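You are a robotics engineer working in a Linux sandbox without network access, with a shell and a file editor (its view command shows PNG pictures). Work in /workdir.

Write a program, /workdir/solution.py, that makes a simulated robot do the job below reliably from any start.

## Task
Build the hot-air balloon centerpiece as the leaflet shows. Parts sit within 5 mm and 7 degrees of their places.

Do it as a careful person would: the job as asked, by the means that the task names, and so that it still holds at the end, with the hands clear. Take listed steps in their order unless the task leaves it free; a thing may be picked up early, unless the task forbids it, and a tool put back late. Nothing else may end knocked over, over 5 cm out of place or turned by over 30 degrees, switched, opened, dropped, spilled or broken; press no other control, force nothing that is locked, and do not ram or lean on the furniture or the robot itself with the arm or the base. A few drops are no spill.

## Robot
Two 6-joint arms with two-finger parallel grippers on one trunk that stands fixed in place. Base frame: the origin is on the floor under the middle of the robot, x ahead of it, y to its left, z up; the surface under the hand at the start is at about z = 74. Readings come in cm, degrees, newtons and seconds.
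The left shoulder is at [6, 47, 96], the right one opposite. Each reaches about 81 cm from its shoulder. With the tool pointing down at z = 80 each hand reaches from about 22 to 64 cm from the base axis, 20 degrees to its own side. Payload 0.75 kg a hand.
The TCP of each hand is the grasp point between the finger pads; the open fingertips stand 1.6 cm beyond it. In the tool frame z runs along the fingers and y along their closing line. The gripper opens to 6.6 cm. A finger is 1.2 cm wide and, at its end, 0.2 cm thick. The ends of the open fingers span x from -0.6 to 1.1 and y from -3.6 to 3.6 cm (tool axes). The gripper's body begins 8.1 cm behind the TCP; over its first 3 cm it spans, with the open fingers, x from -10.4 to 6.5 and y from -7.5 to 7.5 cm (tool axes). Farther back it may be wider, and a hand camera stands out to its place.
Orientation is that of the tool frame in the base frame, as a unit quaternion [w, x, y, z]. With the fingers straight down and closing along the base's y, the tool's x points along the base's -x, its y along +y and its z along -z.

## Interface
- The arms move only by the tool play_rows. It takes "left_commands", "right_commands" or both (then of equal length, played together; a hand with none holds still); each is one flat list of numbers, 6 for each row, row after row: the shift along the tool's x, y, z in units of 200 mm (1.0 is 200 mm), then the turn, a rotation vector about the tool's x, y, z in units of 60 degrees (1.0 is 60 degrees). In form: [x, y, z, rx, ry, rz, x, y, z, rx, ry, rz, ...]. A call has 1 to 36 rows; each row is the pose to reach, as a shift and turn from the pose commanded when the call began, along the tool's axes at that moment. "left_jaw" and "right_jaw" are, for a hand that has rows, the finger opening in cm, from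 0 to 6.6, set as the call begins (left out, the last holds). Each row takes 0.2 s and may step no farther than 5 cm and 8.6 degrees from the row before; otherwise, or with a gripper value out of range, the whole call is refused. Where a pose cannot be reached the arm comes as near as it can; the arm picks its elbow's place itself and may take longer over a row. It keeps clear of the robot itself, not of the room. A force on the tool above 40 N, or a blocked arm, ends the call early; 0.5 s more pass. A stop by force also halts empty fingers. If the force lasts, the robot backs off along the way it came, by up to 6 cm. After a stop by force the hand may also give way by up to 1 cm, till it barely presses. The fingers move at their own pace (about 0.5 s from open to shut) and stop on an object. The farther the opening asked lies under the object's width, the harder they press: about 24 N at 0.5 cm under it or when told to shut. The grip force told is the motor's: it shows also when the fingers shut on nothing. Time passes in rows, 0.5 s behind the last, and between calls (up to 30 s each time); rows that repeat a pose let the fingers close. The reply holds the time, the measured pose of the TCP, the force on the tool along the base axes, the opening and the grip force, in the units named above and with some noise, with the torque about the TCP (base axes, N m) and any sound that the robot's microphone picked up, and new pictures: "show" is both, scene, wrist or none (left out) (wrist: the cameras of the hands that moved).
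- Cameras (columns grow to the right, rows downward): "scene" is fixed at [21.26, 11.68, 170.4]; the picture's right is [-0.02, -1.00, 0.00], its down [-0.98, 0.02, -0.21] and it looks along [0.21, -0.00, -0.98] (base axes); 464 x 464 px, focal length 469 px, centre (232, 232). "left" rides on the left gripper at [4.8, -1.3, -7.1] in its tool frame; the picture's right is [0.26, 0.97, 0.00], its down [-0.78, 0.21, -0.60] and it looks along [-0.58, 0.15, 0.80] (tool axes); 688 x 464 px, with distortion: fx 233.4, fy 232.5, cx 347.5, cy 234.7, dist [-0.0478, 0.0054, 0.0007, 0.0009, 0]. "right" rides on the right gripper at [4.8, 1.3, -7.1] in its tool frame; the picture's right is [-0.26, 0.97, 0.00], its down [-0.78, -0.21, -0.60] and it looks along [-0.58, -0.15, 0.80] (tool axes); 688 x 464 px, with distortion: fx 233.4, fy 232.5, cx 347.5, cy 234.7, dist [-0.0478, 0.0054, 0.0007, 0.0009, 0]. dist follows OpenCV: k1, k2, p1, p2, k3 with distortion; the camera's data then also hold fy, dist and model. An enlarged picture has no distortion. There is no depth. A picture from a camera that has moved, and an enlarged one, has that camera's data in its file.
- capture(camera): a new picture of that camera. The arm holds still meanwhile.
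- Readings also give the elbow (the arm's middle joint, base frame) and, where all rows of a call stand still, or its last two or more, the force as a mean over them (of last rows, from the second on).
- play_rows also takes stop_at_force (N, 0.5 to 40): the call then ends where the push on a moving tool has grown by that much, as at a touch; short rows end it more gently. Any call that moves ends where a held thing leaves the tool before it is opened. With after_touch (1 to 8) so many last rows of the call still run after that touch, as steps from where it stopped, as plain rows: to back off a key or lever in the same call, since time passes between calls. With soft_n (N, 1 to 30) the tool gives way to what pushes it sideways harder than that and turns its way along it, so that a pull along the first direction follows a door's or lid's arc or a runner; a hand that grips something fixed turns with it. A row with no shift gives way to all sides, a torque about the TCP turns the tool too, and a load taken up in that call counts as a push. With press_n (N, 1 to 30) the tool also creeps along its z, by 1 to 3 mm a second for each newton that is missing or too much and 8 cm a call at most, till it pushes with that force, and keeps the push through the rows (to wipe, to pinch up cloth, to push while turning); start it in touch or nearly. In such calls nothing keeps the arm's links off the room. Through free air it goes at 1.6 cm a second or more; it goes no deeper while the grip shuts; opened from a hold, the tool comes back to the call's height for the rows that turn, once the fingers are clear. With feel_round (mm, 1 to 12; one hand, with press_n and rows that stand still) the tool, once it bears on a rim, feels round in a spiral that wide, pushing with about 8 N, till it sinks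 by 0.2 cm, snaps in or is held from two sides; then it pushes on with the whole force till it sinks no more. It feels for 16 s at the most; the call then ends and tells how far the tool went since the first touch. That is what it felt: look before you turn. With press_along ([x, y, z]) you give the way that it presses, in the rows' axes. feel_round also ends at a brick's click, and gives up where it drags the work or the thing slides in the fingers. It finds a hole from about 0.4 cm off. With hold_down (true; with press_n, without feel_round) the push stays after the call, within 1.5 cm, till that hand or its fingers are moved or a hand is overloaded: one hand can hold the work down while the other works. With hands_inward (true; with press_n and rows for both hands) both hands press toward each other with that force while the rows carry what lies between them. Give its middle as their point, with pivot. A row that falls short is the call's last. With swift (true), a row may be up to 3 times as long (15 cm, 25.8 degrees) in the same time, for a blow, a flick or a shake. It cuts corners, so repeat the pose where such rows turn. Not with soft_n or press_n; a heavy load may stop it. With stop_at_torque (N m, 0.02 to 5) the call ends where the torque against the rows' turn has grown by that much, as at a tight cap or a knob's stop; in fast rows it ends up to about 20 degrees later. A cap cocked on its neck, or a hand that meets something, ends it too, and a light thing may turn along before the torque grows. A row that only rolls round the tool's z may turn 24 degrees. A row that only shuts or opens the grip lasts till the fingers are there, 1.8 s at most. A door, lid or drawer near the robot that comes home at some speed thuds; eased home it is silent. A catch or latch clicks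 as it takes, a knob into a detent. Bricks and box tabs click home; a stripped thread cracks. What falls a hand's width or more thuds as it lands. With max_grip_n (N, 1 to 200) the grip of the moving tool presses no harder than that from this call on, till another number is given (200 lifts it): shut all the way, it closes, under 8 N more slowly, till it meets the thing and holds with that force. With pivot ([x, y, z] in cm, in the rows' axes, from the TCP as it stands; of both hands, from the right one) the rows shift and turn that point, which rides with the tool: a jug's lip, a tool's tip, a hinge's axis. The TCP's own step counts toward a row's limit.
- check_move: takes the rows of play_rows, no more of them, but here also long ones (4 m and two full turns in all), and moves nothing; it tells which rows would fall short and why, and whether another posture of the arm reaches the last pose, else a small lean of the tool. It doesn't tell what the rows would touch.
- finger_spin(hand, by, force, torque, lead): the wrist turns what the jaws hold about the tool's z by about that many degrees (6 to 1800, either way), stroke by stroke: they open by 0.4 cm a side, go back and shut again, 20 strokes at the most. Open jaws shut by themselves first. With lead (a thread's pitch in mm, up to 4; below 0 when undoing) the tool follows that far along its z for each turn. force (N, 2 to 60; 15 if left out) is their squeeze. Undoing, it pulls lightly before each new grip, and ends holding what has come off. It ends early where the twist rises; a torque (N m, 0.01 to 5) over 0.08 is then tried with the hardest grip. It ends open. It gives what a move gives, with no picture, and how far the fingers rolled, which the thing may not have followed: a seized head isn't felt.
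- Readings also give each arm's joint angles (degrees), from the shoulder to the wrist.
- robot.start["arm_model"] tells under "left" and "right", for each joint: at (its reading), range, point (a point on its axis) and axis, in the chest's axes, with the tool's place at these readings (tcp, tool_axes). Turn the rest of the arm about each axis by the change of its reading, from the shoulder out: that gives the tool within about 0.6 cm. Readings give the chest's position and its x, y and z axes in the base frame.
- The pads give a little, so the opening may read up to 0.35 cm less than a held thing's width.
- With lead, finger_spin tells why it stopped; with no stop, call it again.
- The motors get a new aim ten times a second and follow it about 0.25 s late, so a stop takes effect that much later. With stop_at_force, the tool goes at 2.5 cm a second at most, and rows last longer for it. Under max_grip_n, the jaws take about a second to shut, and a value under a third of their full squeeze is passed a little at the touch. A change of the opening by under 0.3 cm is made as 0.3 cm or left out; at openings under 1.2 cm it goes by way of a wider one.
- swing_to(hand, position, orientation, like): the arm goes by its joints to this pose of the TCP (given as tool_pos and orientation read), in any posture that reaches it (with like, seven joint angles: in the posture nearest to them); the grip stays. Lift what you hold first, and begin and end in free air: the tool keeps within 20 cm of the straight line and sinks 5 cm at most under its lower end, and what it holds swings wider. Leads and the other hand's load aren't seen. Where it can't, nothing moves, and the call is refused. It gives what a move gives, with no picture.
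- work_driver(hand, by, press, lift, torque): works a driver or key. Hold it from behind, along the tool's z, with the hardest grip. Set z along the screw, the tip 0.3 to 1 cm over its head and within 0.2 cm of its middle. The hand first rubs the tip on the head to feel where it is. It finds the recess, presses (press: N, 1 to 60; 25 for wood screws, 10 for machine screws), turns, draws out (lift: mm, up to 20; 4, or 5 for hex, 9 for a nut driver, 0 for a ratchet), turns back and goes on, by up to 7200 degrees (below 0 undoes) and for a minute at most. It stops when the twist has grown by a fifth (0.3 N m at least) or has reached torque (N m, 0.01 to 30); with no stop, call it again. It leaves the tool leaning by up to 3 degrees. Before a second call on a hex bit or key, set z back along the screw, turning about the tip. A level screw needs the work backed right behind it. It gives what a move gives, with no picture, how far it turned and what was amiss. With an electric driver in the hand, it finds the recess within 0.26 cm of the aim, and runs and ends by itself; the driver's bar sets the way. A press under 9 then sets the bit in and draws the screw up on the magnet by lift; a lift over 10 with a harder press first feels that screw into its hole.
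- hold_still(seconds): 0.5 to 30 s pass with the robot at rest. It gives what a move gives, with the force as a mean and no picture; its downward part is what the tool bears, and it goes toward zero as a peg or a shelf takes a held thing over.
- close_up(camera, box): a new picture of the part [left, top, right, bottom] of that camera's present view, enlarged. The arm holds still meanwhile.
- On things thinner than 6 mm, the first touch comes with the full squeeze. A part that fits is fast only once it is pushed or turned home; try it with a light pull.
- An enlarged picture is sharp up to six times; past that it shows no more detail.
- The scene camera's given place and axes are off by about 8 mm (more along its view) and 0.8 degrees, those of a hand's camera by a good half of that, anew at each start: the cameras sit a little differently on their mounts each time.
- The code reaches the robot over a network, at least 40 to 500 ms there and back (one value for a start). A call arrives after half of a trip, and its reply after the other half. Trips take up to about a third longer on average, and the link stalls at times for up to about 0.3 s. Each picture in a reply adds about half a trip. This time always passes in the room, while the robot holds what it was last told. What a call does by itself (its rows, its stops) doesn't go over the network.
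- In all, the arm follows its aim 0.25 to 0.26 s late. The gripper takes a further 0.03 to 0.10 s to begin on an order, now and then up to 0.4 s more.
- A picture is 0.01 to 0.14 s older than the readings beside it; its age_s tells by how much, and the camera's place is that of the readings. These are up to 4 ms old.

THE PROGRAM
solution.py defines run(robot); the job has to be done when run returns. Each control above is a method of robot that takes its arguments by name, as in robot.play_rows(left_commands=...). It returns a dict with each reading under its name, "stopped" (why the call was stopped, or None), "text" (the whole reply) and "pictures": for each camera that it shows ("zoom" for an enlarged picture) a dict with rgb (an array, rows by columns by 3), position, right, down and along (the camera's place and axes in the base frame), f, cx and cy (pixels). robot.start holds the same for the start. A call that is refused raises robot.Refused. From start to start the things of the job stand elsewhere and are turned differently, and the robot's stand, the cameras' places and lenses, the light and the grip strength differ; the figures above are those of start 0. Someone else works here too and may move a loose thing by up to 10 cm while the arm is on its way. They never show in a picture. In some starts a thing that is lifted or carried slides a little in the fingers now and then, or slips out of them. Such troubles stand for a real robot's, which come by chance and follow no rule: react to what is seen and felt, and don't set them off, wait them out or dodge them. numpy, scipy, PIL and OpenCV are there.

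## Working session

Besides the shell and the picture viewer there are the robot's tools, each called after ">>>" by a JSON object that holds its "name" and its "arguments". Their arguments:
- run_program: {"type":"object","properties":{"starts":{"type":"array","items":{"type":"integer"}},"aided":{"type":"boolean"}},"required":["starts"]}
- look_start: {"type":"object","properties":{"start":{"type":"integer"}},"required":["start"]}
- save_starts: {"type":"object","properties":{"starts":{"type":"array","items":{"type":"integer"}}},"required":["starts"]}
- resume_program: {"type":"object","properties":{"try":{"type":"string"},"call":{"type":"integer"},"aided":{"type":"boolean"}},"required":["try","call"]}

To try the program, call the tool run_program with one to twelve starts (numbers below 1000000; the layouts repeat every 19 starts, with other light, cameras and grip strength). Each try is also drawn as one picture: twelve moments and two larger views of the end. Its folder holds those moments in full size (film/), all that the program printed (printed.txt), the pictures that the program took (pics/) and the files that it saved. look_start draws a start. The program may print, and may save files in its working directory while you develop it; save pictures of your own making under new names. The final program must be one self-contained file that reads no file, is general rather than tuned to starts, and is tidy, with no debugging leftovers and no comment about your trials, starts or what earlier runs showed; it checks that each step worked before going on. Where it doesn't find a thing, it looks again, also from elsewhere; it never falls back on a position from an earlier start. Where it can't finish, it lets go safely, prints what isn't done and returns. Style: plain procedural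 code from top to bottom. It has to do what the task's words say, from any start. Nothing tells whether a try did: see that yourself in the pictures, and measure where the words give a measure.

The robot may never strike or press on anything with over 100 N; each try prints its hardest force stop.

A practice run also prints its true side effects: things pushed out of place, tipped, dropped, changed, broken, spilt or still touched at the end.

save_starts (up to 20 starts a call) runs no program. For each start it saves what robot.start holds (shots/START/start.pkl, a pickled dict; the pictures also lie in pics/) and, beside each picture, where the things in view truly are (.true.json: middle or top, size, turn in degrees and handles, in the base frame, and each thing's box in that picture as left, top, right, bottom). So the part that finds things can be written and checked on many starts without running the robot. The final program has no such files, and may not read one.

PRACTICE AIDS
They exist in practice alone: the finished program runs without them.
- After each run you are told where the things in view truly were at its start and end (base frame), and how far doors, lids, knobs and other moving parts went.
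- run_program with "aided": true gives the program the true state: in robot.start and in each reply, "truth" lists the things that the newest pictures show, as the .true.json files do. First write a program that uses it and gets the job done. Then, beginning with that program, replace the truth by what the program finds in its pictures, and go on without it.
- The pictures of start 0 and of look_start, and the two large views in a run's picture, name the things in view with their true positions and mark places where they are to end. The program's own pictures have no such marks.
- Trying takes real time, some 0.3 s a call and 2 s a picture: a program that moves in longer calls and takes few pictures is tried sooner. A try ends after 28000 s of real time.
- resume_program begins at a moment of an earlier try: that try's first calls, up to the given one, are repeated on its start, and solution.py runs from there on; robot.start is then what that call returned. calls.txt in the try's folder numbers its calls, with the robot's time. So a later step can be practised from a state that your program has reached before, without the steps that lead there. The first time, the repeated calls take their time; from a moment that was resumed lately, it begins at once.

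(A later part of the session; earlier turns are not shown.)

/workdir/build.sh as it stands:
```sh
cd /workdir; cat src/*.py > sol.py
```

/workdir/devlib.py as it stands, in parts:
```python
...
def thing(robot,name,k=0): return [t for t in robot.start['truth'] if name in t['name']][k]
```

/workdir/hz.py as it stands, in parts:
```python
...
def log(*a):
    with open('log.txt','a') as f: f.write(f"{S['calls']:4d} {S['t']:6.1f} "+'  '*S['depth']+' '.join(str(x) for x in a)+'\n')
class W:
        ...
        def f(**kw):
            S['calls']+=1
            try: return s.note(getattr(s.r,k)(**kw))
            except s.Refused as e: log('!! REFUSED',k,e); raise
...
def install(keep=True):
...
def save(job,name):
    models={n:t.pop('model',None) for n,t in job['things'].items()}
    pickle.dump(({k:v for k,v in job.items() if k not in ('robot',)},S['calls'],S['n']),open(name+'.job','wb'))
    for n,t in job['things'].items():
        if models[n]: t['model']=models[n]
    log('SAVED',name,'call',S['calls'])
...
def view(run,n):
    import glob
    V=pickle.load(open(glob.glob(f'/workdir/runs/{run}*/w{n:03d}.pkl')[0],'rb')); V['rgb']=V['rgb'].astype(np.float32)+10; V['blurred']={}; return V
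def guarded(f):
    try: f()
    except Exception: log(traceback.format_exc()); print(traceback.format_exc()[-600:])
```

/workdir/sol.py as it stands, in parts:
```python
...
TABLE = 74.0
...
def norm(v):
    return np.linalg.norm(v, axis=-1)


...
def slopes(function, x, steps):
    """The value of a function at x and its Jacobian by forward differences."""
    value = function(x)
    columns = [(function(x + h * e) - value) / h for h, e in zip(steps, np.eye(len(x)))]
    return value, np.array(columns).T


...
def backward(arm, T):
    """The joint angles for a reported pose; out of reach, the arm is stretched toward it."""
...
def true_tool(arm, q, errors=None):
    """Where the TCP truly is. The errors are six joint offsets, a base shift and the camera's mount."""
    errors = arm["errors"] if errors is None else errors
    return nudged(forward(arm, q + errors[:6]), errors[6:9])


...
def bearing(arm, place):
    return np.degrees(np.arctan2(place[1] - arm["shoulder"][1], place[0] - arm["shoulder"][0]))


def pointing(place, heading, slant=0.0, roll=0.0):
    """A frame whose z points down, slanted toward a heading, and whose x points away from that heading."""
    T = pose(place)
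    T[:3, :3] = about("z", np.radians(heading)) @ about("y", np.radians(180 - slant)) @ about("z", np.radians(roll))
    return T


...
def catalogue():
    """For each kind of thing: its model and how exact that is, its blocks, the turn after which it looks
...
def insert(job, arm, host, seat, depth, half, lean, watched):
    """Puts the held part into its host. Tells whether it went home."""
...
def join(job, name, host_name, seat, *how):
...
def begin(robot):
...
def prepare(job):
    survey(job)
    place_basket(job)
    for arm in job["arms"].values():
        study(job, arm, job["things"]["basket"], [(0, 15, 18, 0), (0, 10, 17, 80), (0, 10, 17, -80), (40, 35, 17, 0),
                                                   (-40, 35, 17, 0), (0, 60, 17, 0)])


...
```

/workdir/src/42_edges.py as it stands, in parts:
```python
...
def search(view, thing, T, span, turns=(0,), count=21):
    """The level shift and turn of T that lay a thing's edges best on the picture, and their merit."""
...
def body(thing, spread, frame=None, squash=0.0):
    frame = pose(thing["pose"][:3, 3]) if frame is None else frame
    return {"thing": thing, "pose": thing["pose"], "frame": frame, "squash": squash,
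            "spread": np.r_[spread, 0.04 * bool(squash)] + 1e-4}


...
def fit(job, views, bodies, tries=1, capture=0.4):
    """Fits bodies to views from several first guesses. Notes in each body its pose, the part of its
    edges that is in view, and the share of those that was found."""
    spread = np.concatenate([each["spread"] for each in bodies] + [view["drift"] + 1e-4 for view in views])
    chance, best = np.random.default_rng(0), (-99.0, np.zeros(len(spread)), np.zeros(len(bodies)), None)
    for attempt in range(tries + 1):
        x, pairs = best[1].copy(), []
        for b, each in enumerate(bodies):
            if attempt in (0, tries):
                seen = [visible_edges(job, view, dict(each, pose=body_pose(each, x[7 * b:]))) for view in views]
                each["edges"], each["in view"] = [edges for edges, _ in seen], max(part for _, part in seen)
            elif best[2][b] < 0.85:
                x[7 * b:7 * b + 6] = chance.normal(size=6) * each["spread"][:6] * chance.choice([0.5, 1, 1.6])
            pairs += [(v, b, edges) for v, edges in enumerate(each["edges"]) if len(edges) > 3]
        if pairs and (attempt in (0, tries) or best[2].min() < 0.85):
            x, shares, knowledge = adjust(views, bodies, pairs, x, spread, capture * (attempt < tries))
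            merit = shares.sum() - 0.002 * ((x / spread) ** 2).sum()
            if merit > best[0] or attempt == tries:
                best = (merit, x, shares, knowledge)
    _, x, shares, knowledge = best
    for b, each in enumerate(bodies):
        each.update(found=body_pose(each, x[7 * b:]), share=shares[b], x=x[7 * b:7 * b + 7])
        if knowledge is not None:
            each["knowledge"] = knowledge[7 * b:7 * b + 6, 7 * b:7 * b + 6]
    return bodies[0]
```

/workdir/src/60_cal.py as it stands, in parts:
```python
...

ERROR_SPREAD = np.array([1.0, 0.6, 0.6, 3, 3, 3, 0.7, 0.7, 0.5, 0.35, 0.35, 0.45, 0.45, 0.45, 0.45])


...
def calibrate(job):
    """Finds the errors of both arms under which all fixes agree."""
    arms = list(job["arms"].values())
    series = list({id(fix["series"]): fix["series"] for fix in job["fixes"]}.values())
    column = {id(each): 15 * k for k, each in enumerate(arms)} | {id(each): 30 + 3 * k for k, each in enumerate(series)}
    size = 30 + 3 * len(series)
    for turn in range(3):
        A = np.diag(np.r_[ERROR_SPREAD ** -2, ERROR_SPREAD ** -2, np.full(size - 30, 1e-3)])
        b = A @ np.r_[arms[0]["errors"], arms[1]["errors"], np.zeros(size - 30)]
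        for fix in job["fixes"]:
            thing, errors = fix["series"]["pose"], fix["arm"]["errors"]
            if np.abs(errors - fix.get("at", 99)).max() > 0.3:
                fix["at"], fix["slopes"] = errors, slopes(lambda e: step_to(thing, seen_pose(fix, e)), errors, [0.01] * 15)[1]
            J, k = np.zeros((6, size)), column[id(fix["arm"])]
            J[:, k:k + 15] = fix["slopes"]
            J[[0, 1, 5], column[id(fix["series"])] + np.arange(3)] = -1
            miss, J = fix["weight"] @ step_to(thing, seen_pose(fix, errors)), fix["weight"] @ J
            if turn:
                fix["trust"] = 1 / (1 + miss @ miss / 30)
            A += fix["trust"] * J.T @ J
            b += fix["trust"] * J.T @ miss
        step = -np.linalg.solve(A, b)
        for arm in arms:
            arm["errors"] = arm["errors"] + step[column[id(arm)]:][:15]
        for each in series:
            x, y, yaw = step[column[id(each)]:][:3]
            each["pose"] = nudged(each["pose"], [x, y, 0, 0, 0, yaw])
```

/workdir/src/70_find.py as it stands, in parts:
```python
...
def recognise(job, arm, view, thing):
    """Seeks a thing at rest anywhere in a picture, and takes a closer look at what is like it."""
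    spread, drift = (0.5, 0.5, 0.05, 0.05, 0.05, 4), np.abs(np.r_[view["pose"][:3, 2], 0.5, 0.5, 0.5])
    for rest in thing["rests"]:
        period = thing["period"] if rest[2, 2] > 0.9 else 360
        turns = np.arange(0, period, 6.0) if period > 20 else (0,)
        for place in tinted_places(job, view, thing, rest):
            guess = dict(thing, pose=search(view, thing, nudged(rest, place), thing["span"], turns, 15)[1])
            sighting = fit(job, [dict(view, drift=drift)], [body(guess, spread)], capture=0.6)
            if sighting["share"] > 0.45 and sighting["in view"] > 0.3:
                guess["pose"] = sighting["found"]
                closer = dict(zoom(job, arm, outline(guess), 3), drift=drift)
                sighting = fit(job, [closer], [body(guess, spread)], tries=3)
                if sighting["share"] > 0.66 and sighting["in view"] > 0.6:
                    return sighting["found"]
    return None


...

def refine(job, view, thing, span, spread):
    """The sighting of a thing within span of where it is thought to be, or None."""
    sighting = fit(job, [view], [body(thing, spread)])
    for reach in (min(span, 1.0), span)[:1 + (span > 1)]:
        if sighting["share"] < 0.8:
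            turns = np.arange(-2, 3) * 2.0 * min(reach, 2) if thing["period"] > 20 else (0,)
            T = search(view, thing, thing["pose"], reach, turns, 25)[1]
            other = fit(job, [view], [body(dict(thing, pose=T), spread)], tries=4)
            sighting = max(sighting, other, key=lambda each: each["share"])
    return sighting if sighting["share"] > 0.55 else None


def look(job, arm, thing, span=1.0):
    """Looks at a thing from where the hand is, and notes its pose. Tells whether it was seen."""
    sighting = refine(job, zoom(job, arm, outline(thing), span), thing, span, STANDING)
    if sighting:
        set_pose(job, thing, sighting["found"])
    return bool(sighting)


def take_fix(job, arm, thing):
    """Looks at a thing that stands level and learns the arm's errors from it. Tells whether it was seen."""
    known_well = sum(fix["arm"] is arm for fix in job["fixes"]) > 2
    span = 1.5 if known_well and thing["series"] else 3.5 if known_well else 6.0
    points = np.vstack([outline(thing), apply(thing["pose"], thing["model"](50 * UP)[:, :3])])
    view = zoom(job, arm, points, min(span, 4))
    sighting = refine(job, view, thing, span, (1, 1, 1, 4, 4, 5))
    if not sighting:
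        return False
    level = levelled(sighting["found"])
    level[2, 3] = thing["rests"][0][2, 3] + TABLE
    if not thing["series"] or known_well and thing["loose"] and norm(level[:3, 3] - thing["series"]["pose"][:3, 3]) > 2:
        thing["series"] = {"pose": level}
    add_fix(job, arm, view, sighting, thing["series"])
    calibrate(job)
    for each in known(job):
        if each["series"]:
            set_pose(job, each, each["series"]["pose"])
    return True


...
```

View /workdir/tmp/a.png

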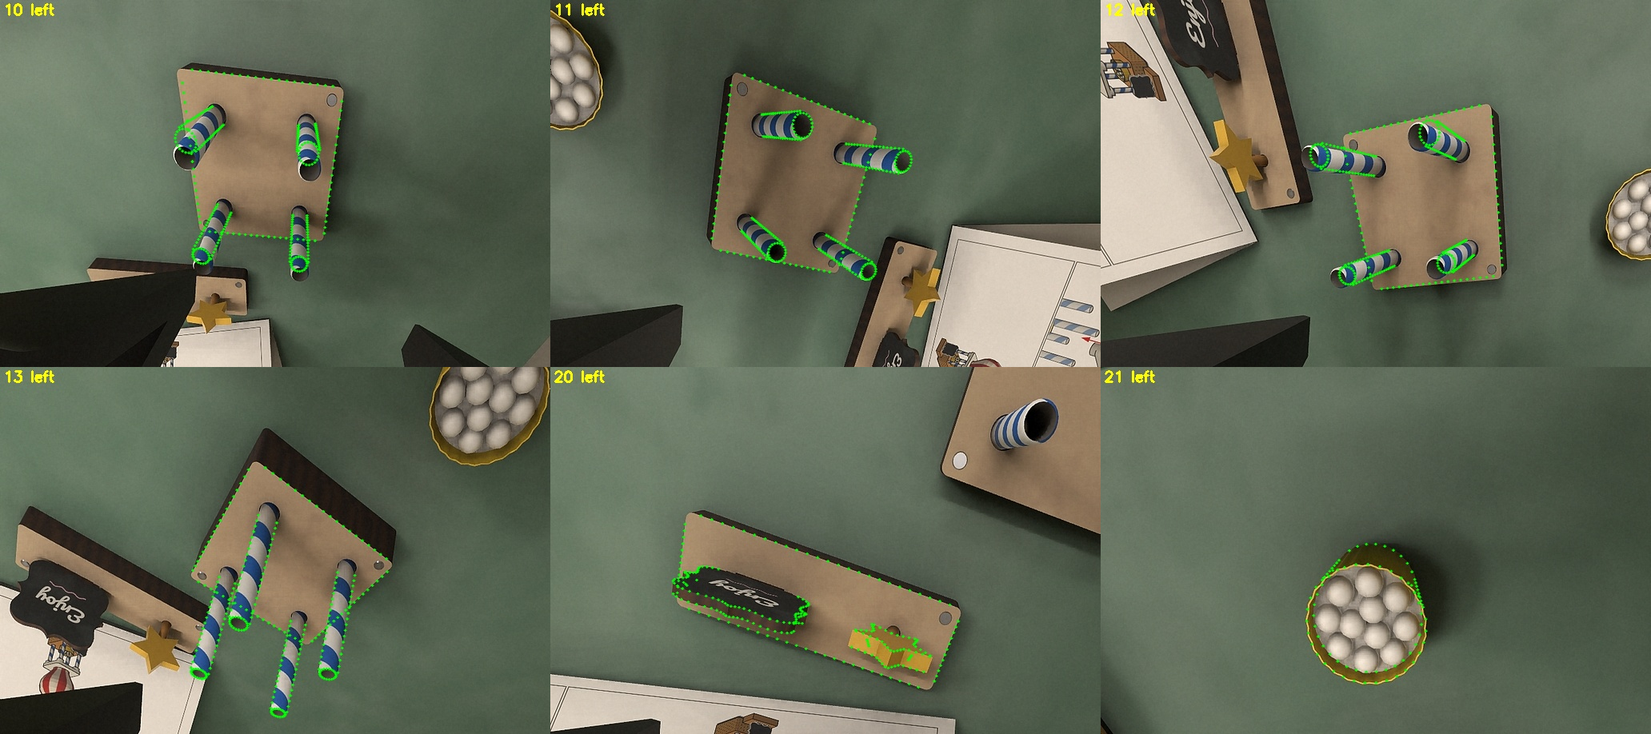

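```bash
cd /workdir && python3 - <<'EOF'
p='src/60_cal.py'; s=open(p).read()
s=s.replace('''ERROR_SPREAD = np.array([1.0, 0.6, 0.6, 3, 3, 3, 0.7, 0.7, 0.5, 0.35, 0.35, 0.45, 0.45, 0.45, 0.45])
''','''ERROR_SPREAD = np.array([1.0, 0.6, 0.6, 3, 3, 3, 3, 3, 2, 0.35, 0.35, 0.45, 0.45, 0.45, 0.45])


def expected_errors(arm):
    """What is known of an arm's errors beforehand: their sizes, and that they hardly shift the fingertips."""
    place = arm["shoulder"] * (0, 0.3, 0) + (40, 0, TABLE + 10)
    q = backward(arm, pointing(place, bearing(arm, place)))
    J = slopes(lambda errors: true_tool(arm, q, errors)[:3, 3], np.zeros(15), [0.01] * 15)[1]
    return np.diag(ERROR_SPREAD ** -2) + J.T @ J / 0.6 ** 2
''')
s=s.replace('''        A = np.diag(np.r_[ERROR_SPREAD ** -2, ERROR_SPREAD ** -2, np.full(size - 30, 1e-3)])
''','''        A = np.eye(size) * 1e-3
        A[:15, :15], A[15:30, 15:30] = (expected_errors(arm) for arm in arms)
''')
open(p,'w').write(s)
p='src/42_edges.py'; s=open(p).read()
s=s.replace('''                x[7 * b:7 * b + 6] = chance.normal(size=6) * each["spread"][:6] * chance.choice([0.5, 1, 1.6])
''','''                scatter = np.minimum(each["spread"][:6], [capture] * 3 + [20] * 3) * chance.choice([0.5, 1, 1.5])
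                x[7 * b:7 * b + 6] = chance.normal(size=6) * scatter
''')
open(p,'w').write(s)
p='src/70_find.py'; s=open(p).read()
a=s.index('def refine'); b=s.index('def look')
s=s[:a]+'''def refine(job, view, thing, span, spread):
    """The sighting of a thing within span of where it is thought to be, or None."""
    sighting = fit(job, [view], [body(thing, spread)])
    for reach, tries in ((span, 1), (min(span, 1.0), 4), (span, 20)):
        if sighting["share"] < 0.78:
            turns = np.arange(-2, 3) * 2.0 * min(reach, 2) if thing["period"] > 20 else (0,)
            T = search(view, thing, thing["pose"], reach, turns, 25)[1]
            other = fit(job, [view], [body(dict(thing, pose=T), spread)], tries, 0.5)
            sighting = max(sighting, other, key=lambda each: each["share"])
    return sighting if sighting["share"] > 0.62 else None


'''+s[b:]
s=s.replace('''    known_well = sum(fix["arm"] is arm for fix in job["fixes"]) > 2
    span = 1.5 if known_well and thing["series"] else 3.5 if known_well else 6.0
''','''    own = [fix for fix in job["fixes"] if fix["arm"] is arm]
    seen_before = len(own) > 2 and any(fix["series"] is thing["series"] for fix in own)
    span = 1.5 if seen_before else 3.5 if len(own) > 2 else 6.0
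''')
s=s.replace('''    if not thing["series"] or known_well and thing["loose"] and norm(level[:3, 3] - thing["series"]["pose"][:3, 3]) > 2:
''','''    if not thing["series"] or thing["loose"] and norm(level[:3, 3] - thing["series"]["pose"][:3, 3]) > 0.7 * span:
''')
open(p,'w').write(s)
p='src/70_find.py'; s=open(p).read()
s=s.replace('''            if sighting["share"] > 0.45 and sighting["in view"] > 0.3:''','''            if sighting["share"] > 0.36 and sighting["in view"] > 0.3:''')
open(p,'w').write(s)
EOF
sh build.sh; cat > tmp/e2.py <<'EOF'
import sys; sys.path.insert(0,'/workdir')
from hz import *
K=catalogue()
for n in (10,11,12,13):
    V=view('019',n); job=dict(things={},arms={}); th=dict(K['straw stand'],name='straw stand',pose=V['things']['straw stand'])
    t0=time.time(); f=refine(job,V,th,6,(1,1,1,4,4,5)); print(n,f and (f['share'],f['x']),time.time()-t0)
EOF
python3 tmp/e2.py
cat > solution.py <<'EOF'
import sys; sys.path.insert(0,'/workdir')
from hz import *
def run(robot):
    install(); robot=W(robot)
    def go():
        job=sol.begin(robot)
        sol.prepare(job); save(job,'s0')
        for a in job['arms'].values(): log(a['errors'])
        for k,step in enumerate(sol.STEPS):
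            sol.join(job,*step); save(job,f's{k+1}')
    guarded(go)
EOF
```

```text
10 (np.float64(0.8780487804878049), array([-0.13, -0.2 , -0.  , -2.36,  4.64, -2.41, -0.  ])) 1.793318510055542
11 (np.float64(0.8776595744680851), array([-0.06,  0.04, -0.  , -0.01,  3.61,  0.32, -0.  ])) 0.44211316108703613
12 (np.float64(0.8803191489361702), array([-0.03, -0.24,  0.1 , -3.94,  4.02, -1.39, -0.  ])) 1.2312467098236084
13 (np.float64(0.8829787234042553), array([-0.26,  0.05,  0.07,  1.17,  2.37,  0.98, -0.  ])) 0.43443846702575684
```

>>> {"name": "run_program", "arguments": {"starts": [0], "aided": true}}

```text
start 0: the program ran to its end; ended at 944 s after 398 calls; force stops 0; side effects: balloon straw is still touched; balloon board does not stay where it was left; balloon straw does not stay where it was left; picture: runs/020_start0/film.png
truly, at the start (base frame, cm): wooden balloon basket middle [34.8, 10.7, 76.0], turned 6.0 degrees; yellow mint cup middle [33.8, 30.9, 75.7], turned 61.0 degrees; wide blue straw middle [43.9, 31.6, 79.4], turned -90.0 degrees; wide blue straw middle [49.1, 31.6, 79.4], turned -90.0 degrees; wide blue straw middle [43.9, 26.4, 79.4], turned -90.0 degrees; wide blue straw middle [49.1, 26.4, 79.4], turned -90.0 degrees; white balloon collar middle [48.8, 0.2, 74.9], turned 168.0 degrees; striped paper balloon middle [53.0, -12.5, 81.3], turned -90.0 degrees; gold star topper middle [57.5, 24.8, 77.4], turned -90.0 degrees; small chalkboard middle [57.5, 18.2, 77.9], turned -90.0 degrees
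truly, at the end (base frame, cm): wooden balloon basket middle [34.5, 0.1, 77.5], turned -33.0 degrees; yellow mint cup middle [35.2, 2.2, 79.1], turned 27.0 degrees; wide blue straw middle [43.9, 31.6, 79.4], turned -90.0 degrees; wide blue straw middle [38.8, 4.0, 83.5], turned -123.0 degrees; wide blue straw middle [31.0, 1.7, 80.4], turned -146.0 degrees; wide blue straw middle [35.5, -1.3, 81.9], turned -121.0 degrees; white balloon collar middle [48.8, 0.2, 74.9], turned 168.0 degrees; striped paper balloon middle [53.0, -12.5, 81.3], turned -90.0 degrees; gold star topper middle [57.5, 24.8, 77.4], turned -90.0 degrees; small chalkboard middle [31.6, -3.3, 79.4], turned -34.0 degrees; pink cart wheel middle [34.5, -54.7, 79.1], turned -90.0 degrees; pink cart wheel middle [34.5, -44.3, 79.1], turned -90.0 degrees; white scalloped rail middle [40.5, -49.5, 76.5], turned -90.0 degrees; white cart upright middle [53.0, -54.0, 81.7], turned -90.0 degrees; white scalloped rail middle [46.5, -49.5, 76.5], turned -90.0 degrees; white cart upright middle [53.0, -45.0, 81.7], turned -90.0 degrees
Traceback (most recent call last):
  File "/workdir/hz.py", line 104, in guarded
    try: f()
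         ~^^
  File "solution.py", line 10, in go
    sol.join(job,*step); save(job,f's{k+1}')
    ~~~~~~~~^^^^^^^^^^^
  File "/workdir/hz.py", line 49, in g
    try: r=f(job,*a,**k)
           ~^^^^^^^^^^^^
  File "/workdir/sol.py", line 1441, in join
    raise Stuck("the " + thing["kind"] + " does not go into its place")
sol.Stuck: the straw does not go into its place
```

```bash
cd /workdir && grep -n SAVED runs/020_start0/log.txt; awk '/SAVED s0/{f=1} f' runs/020_start0/log.txt | cut -c1-260 | head -110
```

```text
195:  82  229.9 SAVED s0 call 82
249: 127  320.8 SAVED s1 call 127
287: 159  390.8 SAVED s2 call 159
361: 218  520.4 SAVED s3 call 218
398: 243  577.9 SAVED s4 call 243
  82  229.9 SAVED s0 call 82
  82  229.9 [ 0.91  0.39 -0.47 -4.47 -2.96  1.2  -1.63  0.22 -0.17  0.25 -0.03 -0.    0.56 -0.22 -0.03]
  82  229.9 [ 0.23  0.48 -0.22  0.35  2.22 -1.91  1.08  0.47  0.26  0.28  0.18 -0.83  0.02 -0.43 -0.04]
  82  229.9 > join board basket <[ 0.  -6.5  0.6] y0 t0> 1.00 0.20 15 True
  82  229.9   > take board [[0 <[30.77 -3.75 74.6 ] y-31 t0>]]
  83  236.3     = travel right [-13.27 -14.17 101.7   -0.35  89.99   0.87] -> True at [ 34.66 -53.05 107.36] F [-2.5, 0.3, -2.6] gap 6.59 
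  83  236.3     = plan_carry board [[0 <[30.77 -3.75 74.6 ] y-31 t0>]] [left right] -> [left <[-0.11  0.    5.52] y0 t165> <[30.77 -3.75 74.6 ] y-31 t0>]  
  83  236.3     > pick left board <[-0.11  0.    5.52] y0 t165>
  84  242.3       = travel left [ 21.63  53.9   45.99  18.74  77.56 -70.99] -> True at [57.3  19.61 83.8 ] F [-8.9, 2.6, 0.3] gap 2.24 
  85  242.3       fit [38] board sh 0.90 vw 0.86 x [ 0.01  0.08  0.03 -0.03  0.04 -0.01] err [-0.02  0.76  0.03] yaw 0.8 tilt 0.0/0
  85  242.3       = look left board 2.00 -> True  
  88  247.4       = settle left <[57.48 19.75 82.76] y-89 t165> [0.3 0.  1. ] 0.15 3 -> True at [57.34 19.79 82.13] F [2.8, -0.5, -1.5] gap 2.24 
  90  251.2       = settle left <[57.48 19.08 80.25] y-89 t165> [0.3 0.  1. ] 0.12 4 -> True at [57.45 19.01 80.21] F [2.6, 0.4, 1.1] gap 2.24 
  91  251.2       fit [39] board sh 0.92 vw 0.86 x [ 0.02  0.07 -0.04 -0.1  -0.21  0.02] err [-0.    0.84 -0.01] yaw 0.8 tilt 0.2/0
  91  251.2       = look left board 0.50 -> True  
  92  254.6       = set_jaw left 0 20 -> None at [57.45 19.   80.2 ] F [0.7, -0.6, -0.1] gap 0.29 
  93  257.9       along <[57.45 19.   83.7 ] y-90 t165> miss [-0.16  0.1  -0.73  0.32  0.69  0.15] at [57.29 19.1  82.97] F [4.4, -1.1, -0.8] gap 0.29 
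  93  257.9     < pick  -> True  
  93  257.9   < take  -> [left <[30.77 -3.75 74.6 ] y-31 t0>]  
  93  257.9   > insert left basket <[ 0.  -6.5  0.6] y0 t0> 1.00 0.20 15 True
  94  265.0     = travel left [58.7  37.56 79.81 12.77 45.5  24.74] -> True at [31.22 -2.33 83.29] F [-1.4, 2.5, 0.3] gap 0.29 
  95  273.8     = travel right [ 49.37  22.89 125.94  86.26  19.12 -68.2 ] -> True at [28.29 -9.38 79.62] F [-0.7, -0.7, -0.5] gap 6.59 
  95  273.8     = aim_camera right arr(8, 3) 60.22 62 16.20 0 [board basket] -> True  
  97  273.8     fit [40, 41] board sh 0.67 vw 0.65 x [-0.08 -0.06  0.01  0.52 -0.07 -2.02] err [ 0.13  0.77 -0.04] yaw 2.0 tilt 15.4/15 | basket sh 0.74 vw 0.69 x [ 0.    0.03 -0.03  0.17 -0.31 -0.04] err [ 0.12  0.68 -0.04] yaw 0.4 tilt 0.4/0
  97  273.8     = see_load left basket right -> True  
 100  279.7     = settle left <[31.38 -2.7  81.49] y-116 t159> [ 1.44 -0.09  5.28] 0.15 3 -> True at [31.26 -2.69 81.44] F [-1.5, 2.2, -0.3] gap 0.29 
 102  279.7     fit [42, 43] board sh 0.65 vw 0.81 x [-0.01 -0.03  0.04 -0.25 -0.2   0.89] err [0.13 0.67 0.01] yaw 1.4 tilt 14.4/14 | basket sh 0.81 vw 0.55 x [-0.02  0.01  0.01  0.15 -0.01 -0.02] err [ 0.1   0.68 -0.03] yaw 0.4 tilt 0.5/0
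 102  279.7     = see_load left basket right -> True  
 103  282.1     = settle left <[31.41 -2.67 81.23] y-118 t159> [ 1.45 -0.1   5.3 ] 0.07 8 -> True at [31.34 -2.64 81.33] F [-0.7, 1.1, -0.9] gap 0.29 
 104  288.9     along <[30.82 -3.67 80.23] y-26 t165> miss [ 0.86  0.17  0.8  -0.6  -0.13  0.44] at [31.67 -3.49 81.03] F [-1.7, 7.7, 4.8] gap 0.29 
 106  288.9     fit [44, 45] board sh 0.70 vw 0.79 x [-0.04 -0.01 -0.01  0.19 -0.06  0.51] err [0.13 0.74 0.06] yaw 1.3 tilt 0.6/0 | basket sh 0.82 vw 0.82 x [ 0.16  0.14  0.01 -0.08 -0.03  0.3 ] err [ 0.07  0.72 -0.02] yaw 0.7 tilt 0.4/0
 106  288.9     = see_load left basket right -> True  
 107  292.2     along <[31.73 -3.5  81.92] y-29 t165> miss [-0.12  0.07 -0.5   0.26  0.44 -0.01] at [31.6  -3.43 81.41] F [2.0, -2.3, 0.0] gap 0.29 
 110  294.4     fit [46, 47] board sh 0.60 vw 0.81 x [ 0.07  0.07  0.03 -0.5   0.1  -0.01] err [0.01 0.68 0.08] yaw 0.9 tilt 14.0/14 | basket sh 0.74 vw 0.55 x [-0.04  0.07 -0.03  0.06 -0.11  0.08] err [ 0.03  0.79 -0.05] yaw 0.8 tilt 0.6/0
 110  294.4     = see_load left basket right -> True  
 111  296.9     = settle left <[31.61 -2.47 81.17] y-118 t159> [ 1.5  -0.11  5.25] 0.07 8 -> True at [31.62 -2.48 81.21] F [1.6, -5.6, -0.9] gap 0.29 
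 112  303.5     along <[31.03 -3.46 80.17] y-27 t165> miss [0.47 0.25 0.38 0.09 0.08 0.21] at [31.5  -3.21 80.55] F [-1.9, 6.2, 1.2] gap 0.29 
 114  303.5     fit [48, 49] board sh 0.68 vw 0.71 x [-0.07  0.04 -0.    0.39 -0.29  0.13] err [0.04 0.75 0.01] yaw 0.7 tilt 0.5/0 | basket sh 0.80 vw 0.66 x [ 0.45  0.33  0.05 -0.16  0.08  0.97] err [0.01 0.71 0.01] yaw 0.7 tilt 0.4/0
 114  303.5     = see_load left basket right -> True  
 115  306.6     along <[31.54 -3.2  79.8 ] y-24 t165> miss [ 0.14 -0.07  0.7  -0.04 -0.26 -0.48] at [31.67 -3.28 80.5 ] F [-2.3, 7.3, 3.4] gap 0.29 
 117  306.6     fit [50, 51] board sh 0.68 vw 0.68 x [-0.05  0.03 -0.02 -0.19 -0.07 -0.09] err [0.13 0.68 0.06] yaw 0.4 tilt 0.8/0 | basket sh 0.80 vw 0.65 x [ 0.12 -0.01  0.01 -0.08 -0.01  0.85] err [0.05 0.69 0.02] yaw 0.6 tilt 0.4/0
 117  306.6     = see_load left basket right -> True  
 118  310.1     along <[31.74 -3.25 79.36] y-25 t165> miss [-0.   -0.05  0.88 -0.12  0.   -0.35] at [31.73 -3.3  80.24] F [-6.6, 12.0, 4.9] gap 0.29 
 120  310.1     fit [52, 53] board sh 0.71 vw 0.63 x [-0.03  0.02 -0.01 -0.3  -0.09  0.09] err [0.06 0.65 0.09] yaw 0.2 tilt 0.7/0 | basket sh 0.79 vw 0.60 x [ 0.01 -0.01 -0.01 -0.05  0.01  0.19] err [0.06 0.68 0.01] yaw 0.8 tilt 0.4/0
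 120  310.1     = see_load left basket right -> True  
 121  313.9     along <[31.78 -3.25 78.76] y-27 t165> miss [ 0.15 -0.28  1.33 -0.7  -0.4  -0.47] at [31.92 -3.54 80.09] F [-3.5, 10.1, 8.2] gap 0.29 
 123  313.9     fit [54, 55] board sh 0.65 vw 0.64 x [-0.06  0.02  0.03 -0.35  0.   -0.14] err [0.09 0.66 0.01] yaw 0.5 tilt 1.0/0 | basket sh 0.83 vw 0.60 x [ 0.13 -0.27 -0.02  0.01 -0.03  1.14] err [ 0.12  0.69 -0.01] yaw 0.9 tilt 0.4/0
 123  313.9     = see_load left basket right -> True  
 125  318.0     = set_jaw left 2.20 -> None at [31.85 -3.49 80.13] F [-2.3, 5.1, 1.8] gap 2.21 
 126  320.8     = let_go left -> None at [30.82 -3.05 84.83] F [1.9, -2.5, -0.9] gap 2.21 
 126  320.8   < insert  -> True  [10.7s]
 127  320.8   fit [56] board sh 0.85 vw 0.86 x [ 0.04 -0.02 -0.07  0.06  0.03  0.95] err [0.09 0.71 0.1 ] yaw 0.3 tilt 0.6/0 | basket sh 0.92 vw 0.85 x [-0.02  0.01  0.02 -0.04 -0.05 -0.27] err [0.09 0.71 0.01] yaw 0.6 tilt 0.5/0
 127  320.8   = in_place left board basket <[ 0.  -6.5  0.6] y0 t0> -> True  
 127  320.8 < join  -> None  [12.0s]
 127  320.8 SAVED s1 call 127
 127  320.8 > join cup basket <[0.  0.  2.2] y0 t0> 1.80 1.70 0 False
 127  320.8   > take cup [[0 <[34.86  2.14 76.2 ] y-27 t0>]]
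 128  328.0     = travel left [-11.59  -9.34  96.41   4.47  95.98   0.12] -> True at [ 35.04  52.64 108.5 ] F [0.8, -0.3, 0.7] gap 2.21 
 129  333.6     = travel right [-13.27 -14.17 101.7   -0.35  89.99   0.87] -> True at [ 35.1  -52.97 108.01] F [-0.8, 1.0, -0.8] gap 6.59 
 129  333.6     = plan_carry cup [[0 <[34.86  2.14 76.2 ] y-27 t0>]] [left right] -> [left <[0.3  0.   3.95] y0 t180> <[34.86  2.14 76.2 ] y-47 t0>]  
 129  333.6     > pick left cup <[0.3  0.   3.95] y0 t180>
 130  340.8       = travel left [ 27.29  12.93 123.51   4.47  46.6    8.59] -> True at [33.91 31.22 82.23] F [-0.2, 0.4, -1.3] gap 6.59 
 131  340.8       fit [57] cup sh 0.98 vw 1.00 x [ 0.03 -0.03 -0.03  0.03 -0.08 -0.  ] err [-0.24  0.58 -0.03] yaw 0.0 tilt 0.1/0
 131  340.8       = look left cup 2.00 -> True  
 132  343.0       = settle left <[33.84 31.38 80.52] y63 t180> [0.3 0.  1. ] 0.15 3 -> True at [33.87 31.52 80.54] F [-0.7, 0.6, -0.8] gap 6.59 
 134  346.7       = settle left <[33.84 31.38 77.92] y63 t180> [0.3 0.  1. ] 0.12 4 -> True at [33.8  31.33 77.92] F [1.0, -1.2, -0.4] gap 6.59 
 135  346.7       fit [58] cup sh 0.97 vw 1.00 x [ 0.13 -0.08 -0.04 -0.01 -0.13 -0.  ] err [-0.11  0.5  -0.07] yaw 0.0 tilt 0.2/0
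 135  346.7       = look left cup 0.50 -> True  
 136  350.9       = set_jaw left 0 10 -> None at [33.88 31.25 77.95] F [-0.2, -0.2, -0.5] gap 4.19 
 137  354.2       along <[33.88 31.25 81.45] y-23 t180> miss [ 0.09 -0.05  0.07 -0.2  -0.14 -0.  ] at [33.98 31.2  81.51] F [0.3, 0.3, -0.6] gap 4.19 
 137  354.2     < pick  -> True  
 137  354.2   < take  -> [left <[34.86  2.14 76.2 ] y-47 t0>]  
 137  354.2   > insert left basket <[0.  0.  2.2] y-20 t0> 1.80 1.70 0 False
 139  363.5     = travel left [55.21 45.25 60.36  4.17 77.1   7.75] -> True at [34.95  1.99 84.06] F [2.2, -2.4, -0.3] gap 4.19 
 140  363.5     fit [59] cup sh 1.00 vw 0.98 x [ 0.09 -0.1   0.01  0.21 -1.24 -0.08] err [ 0.05  0.72 -0.07] yaw 0.0 tilt 1.3/1 | basket sh 0.97 vw 0.50 x [-0.03  0.02 -0.02  0.26  0.02 -0.21] err [ 0.09  0.71 -0.03] yaw 0.7 tilt 0.5/0
 140  363.5     = see_load left basket None -> True  
 143  368.3     = settle left <[35.13  1.88 82.62] y-119 t179> [ 0.34 -0.11  4.04] 0.15 3 -> True at [35.27  1.71 82.66] F [2.8, -4.9, 0.1] gap 4.19 
 144  368.3     fit [60] cup sh 1.00 vw 0.98 x [-0.07  0.06  0.   -0.19 -0.11  0.05] err [ 0.06  0.65 -0.08] yaw 0.0 tilt 1.0/1 | basket sh 0.96 vw 0.51 x [-0.   -0.   -0.    0.13  0.02  0.04] err [ 0.09  0.7  -0.04] yaw 0.7 tilt 0.6/0
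 144  368.3     = see_load left basket None -> True  
 151  378.2     = settle left <[35.14  1.86 82.37] y-111 t179> [ 0.33 -0.11  4.05] 0.07 8 -> True at [35.2   1.88 82.37] F [-2.0, 3.4, -1.3] gap 4.19 
 152  381.5     along <[35.15  1.87 81.32] y-111 t179> miss [ 0.12 -0.14  0.2  -0.33 -0.24  0.02] at [35.27  1.73 81.52] F [0.7, -3.0, -1.7] gap 4.19 
 153  381.5     fit [61] cup sh 1.00 vw 0.95 x [-0.05  0.06  0.02 -0.12 -0.31  0.05] err [ 0.14  0.66 -0.15] yaw 0.0 tilt 0.9/1 | basket sh 0.97 vw 0.51 x [-0.01  0.01 -0.01  0.06 -0.04 -0.01] err [ 0.07  0.71 -0.05] yaw 0.7 tilt 0.6/0
 153  381.5     = see_load left basket None -> True  
 154  384.7     along <[35.15  1.88 79.96] y-100 t178> miss [-0.04  0.02  0.22 -0.01  0.04 -0.01] at [35.11  1.9  80.18] F [-2.9, 4.0, -0.3] gap 4.19 
 155  384.7     fit [62] cup sh 0.98 vw 0.79 x [-0.08  0.05  0.01 -0.4   0.98  0.05] err [ 0.05  0.65 -0.07] yaw 0.0 tilt 1.5/2 | basket sh 0.96 vw 0.48 x [ 0.   -0.03  0.02 -0.2  -0.06 -0.03] err [ 0.07  0.68 -0.03] yaw 0.7 tilt 0.6/0
 155  384.7     = see_load left basket None -> True  
 157  388.0     = set_jaw left 6.60 -> None at [35.19  1.87 80.26] F [-1.7, 2.0, -1.0] gap 6.59 
 158  390.8     = let_go left -> None at [35.31  1.58 85.21] F [4.3, -6.0, -0.1] gap 6.59 
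 158  390.8   < insert  -> True  
 159  390.8   fit [63] cup sh 0.98 vw 1.00 x [ 0.01  0.07 -0.07 -0.97 -0.29 -0.02] err [ 0.03  0.64 -0.08] yaw 0.0 tilt 0.6/0 | basket sh 0.99 vw 0.68 x [ 0.01  0.01 -0.01  0.08 -0.    0.01] err [ 0.08  0.68 -0.04] yaw 0.7 tilt 0.6/0
 159  390.8   = in_place left cup basket <[0.  0.  2.2] y0 t0> -> True  
 159  390.8 < join  -> None  [4.2s]
 159  390.8 SAVED s2 call 159
 159  390.8 > join straw 1 basket <[ 2.8 -2.8  1.8] y0 t0> 2.20 0.50 18 False
 159  390.8   > take straw 1 [[0 <[36.03 -1.65 75.78] y-27 t1>]]
 160  397.0     = travel left [-11.59  -9.34  96.41   4.47  95.98   0.12] -> True at [ 34.73  52.59 108.35] F [-0.5, -0.7, -0.4] gap 6.59 
 160  397.0     = plan_carry straw 1 [[0 <[36.03 -1.65 75.78] y-27 t1>]] [left right] -> [left <[ 0.11 -0.    9.12] y180 t165> <[36.03 -1.65 75.78] y133 t1>]  
 160  397.0     > pick left straw 1 <[ 0.11 -0.    9.12] y180 t165>
 161  402.1       = travel left [24.07 20.82 98.71  2.47 48.6   5.55] -> True at [47.85 27.41 87.63] F [1.0, -0.4, -1.1] gap 2.59 
 162  402.1       fit [64] straw 1 sh 0.95 vw 0.73 x [-0.    0.01 -0.04 -0.27  0.06  0.  ] err [-0.22  0.77 -0.04] yaw 0.0 tilt 0.3/0
 162  402.1       = look left straw 1 2.00 -> True  
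 163  404.1       = settle left <[48.15 27.47 86.19] y-22 t165> [0.3 0.  1. ] 0.15 3 -> True at [48.04 27.44 86.21] F [1.1, 0.3, -1.0] gap 2.59 
 164  406.5       = settle left <[48.78 27.23 83.68] y-22 t165> [0.3 0.  1. ] 0.12 4 -> True at [48.73 27.26 83.52] F [1.4, -0.1, -1.7] gap 2.59 
 165  406.5       fit [65] straw 1 sh 0.95 vw 0.73 x [-0.02 -0.02 -0.04 -0.    0.06 -0.02] err [-0.23  0.76 -0.08] yaw 0.0 tilt 0.3/0
 165  406.5       = look left straw 1 0.50 -> True  
 166  410.0       = set_jaw left 0 20 -> None at [48.73 27.29 83.57] F [-0.7, 1.0, 0.0] gap 0.9 
 167  413.7       along <[48.73 27.29 87.07] y-21 t165> miss [ 0.   -0.02  0.05 -0.05 -0.06 -0.29] at [48.73 27.27 87.12] F [0.1, -0.7, -0.6] gap 0.9 
 167  413.7     < pick  -> True  
 167  413.7   < take  -> [left <[36.03 -1.65 75.78] y133 t1>]  
 167  413.7   > insert left basket <[ 2.8 -2.8  1.8] y160 t0> 2.20 0.50 18 False
```

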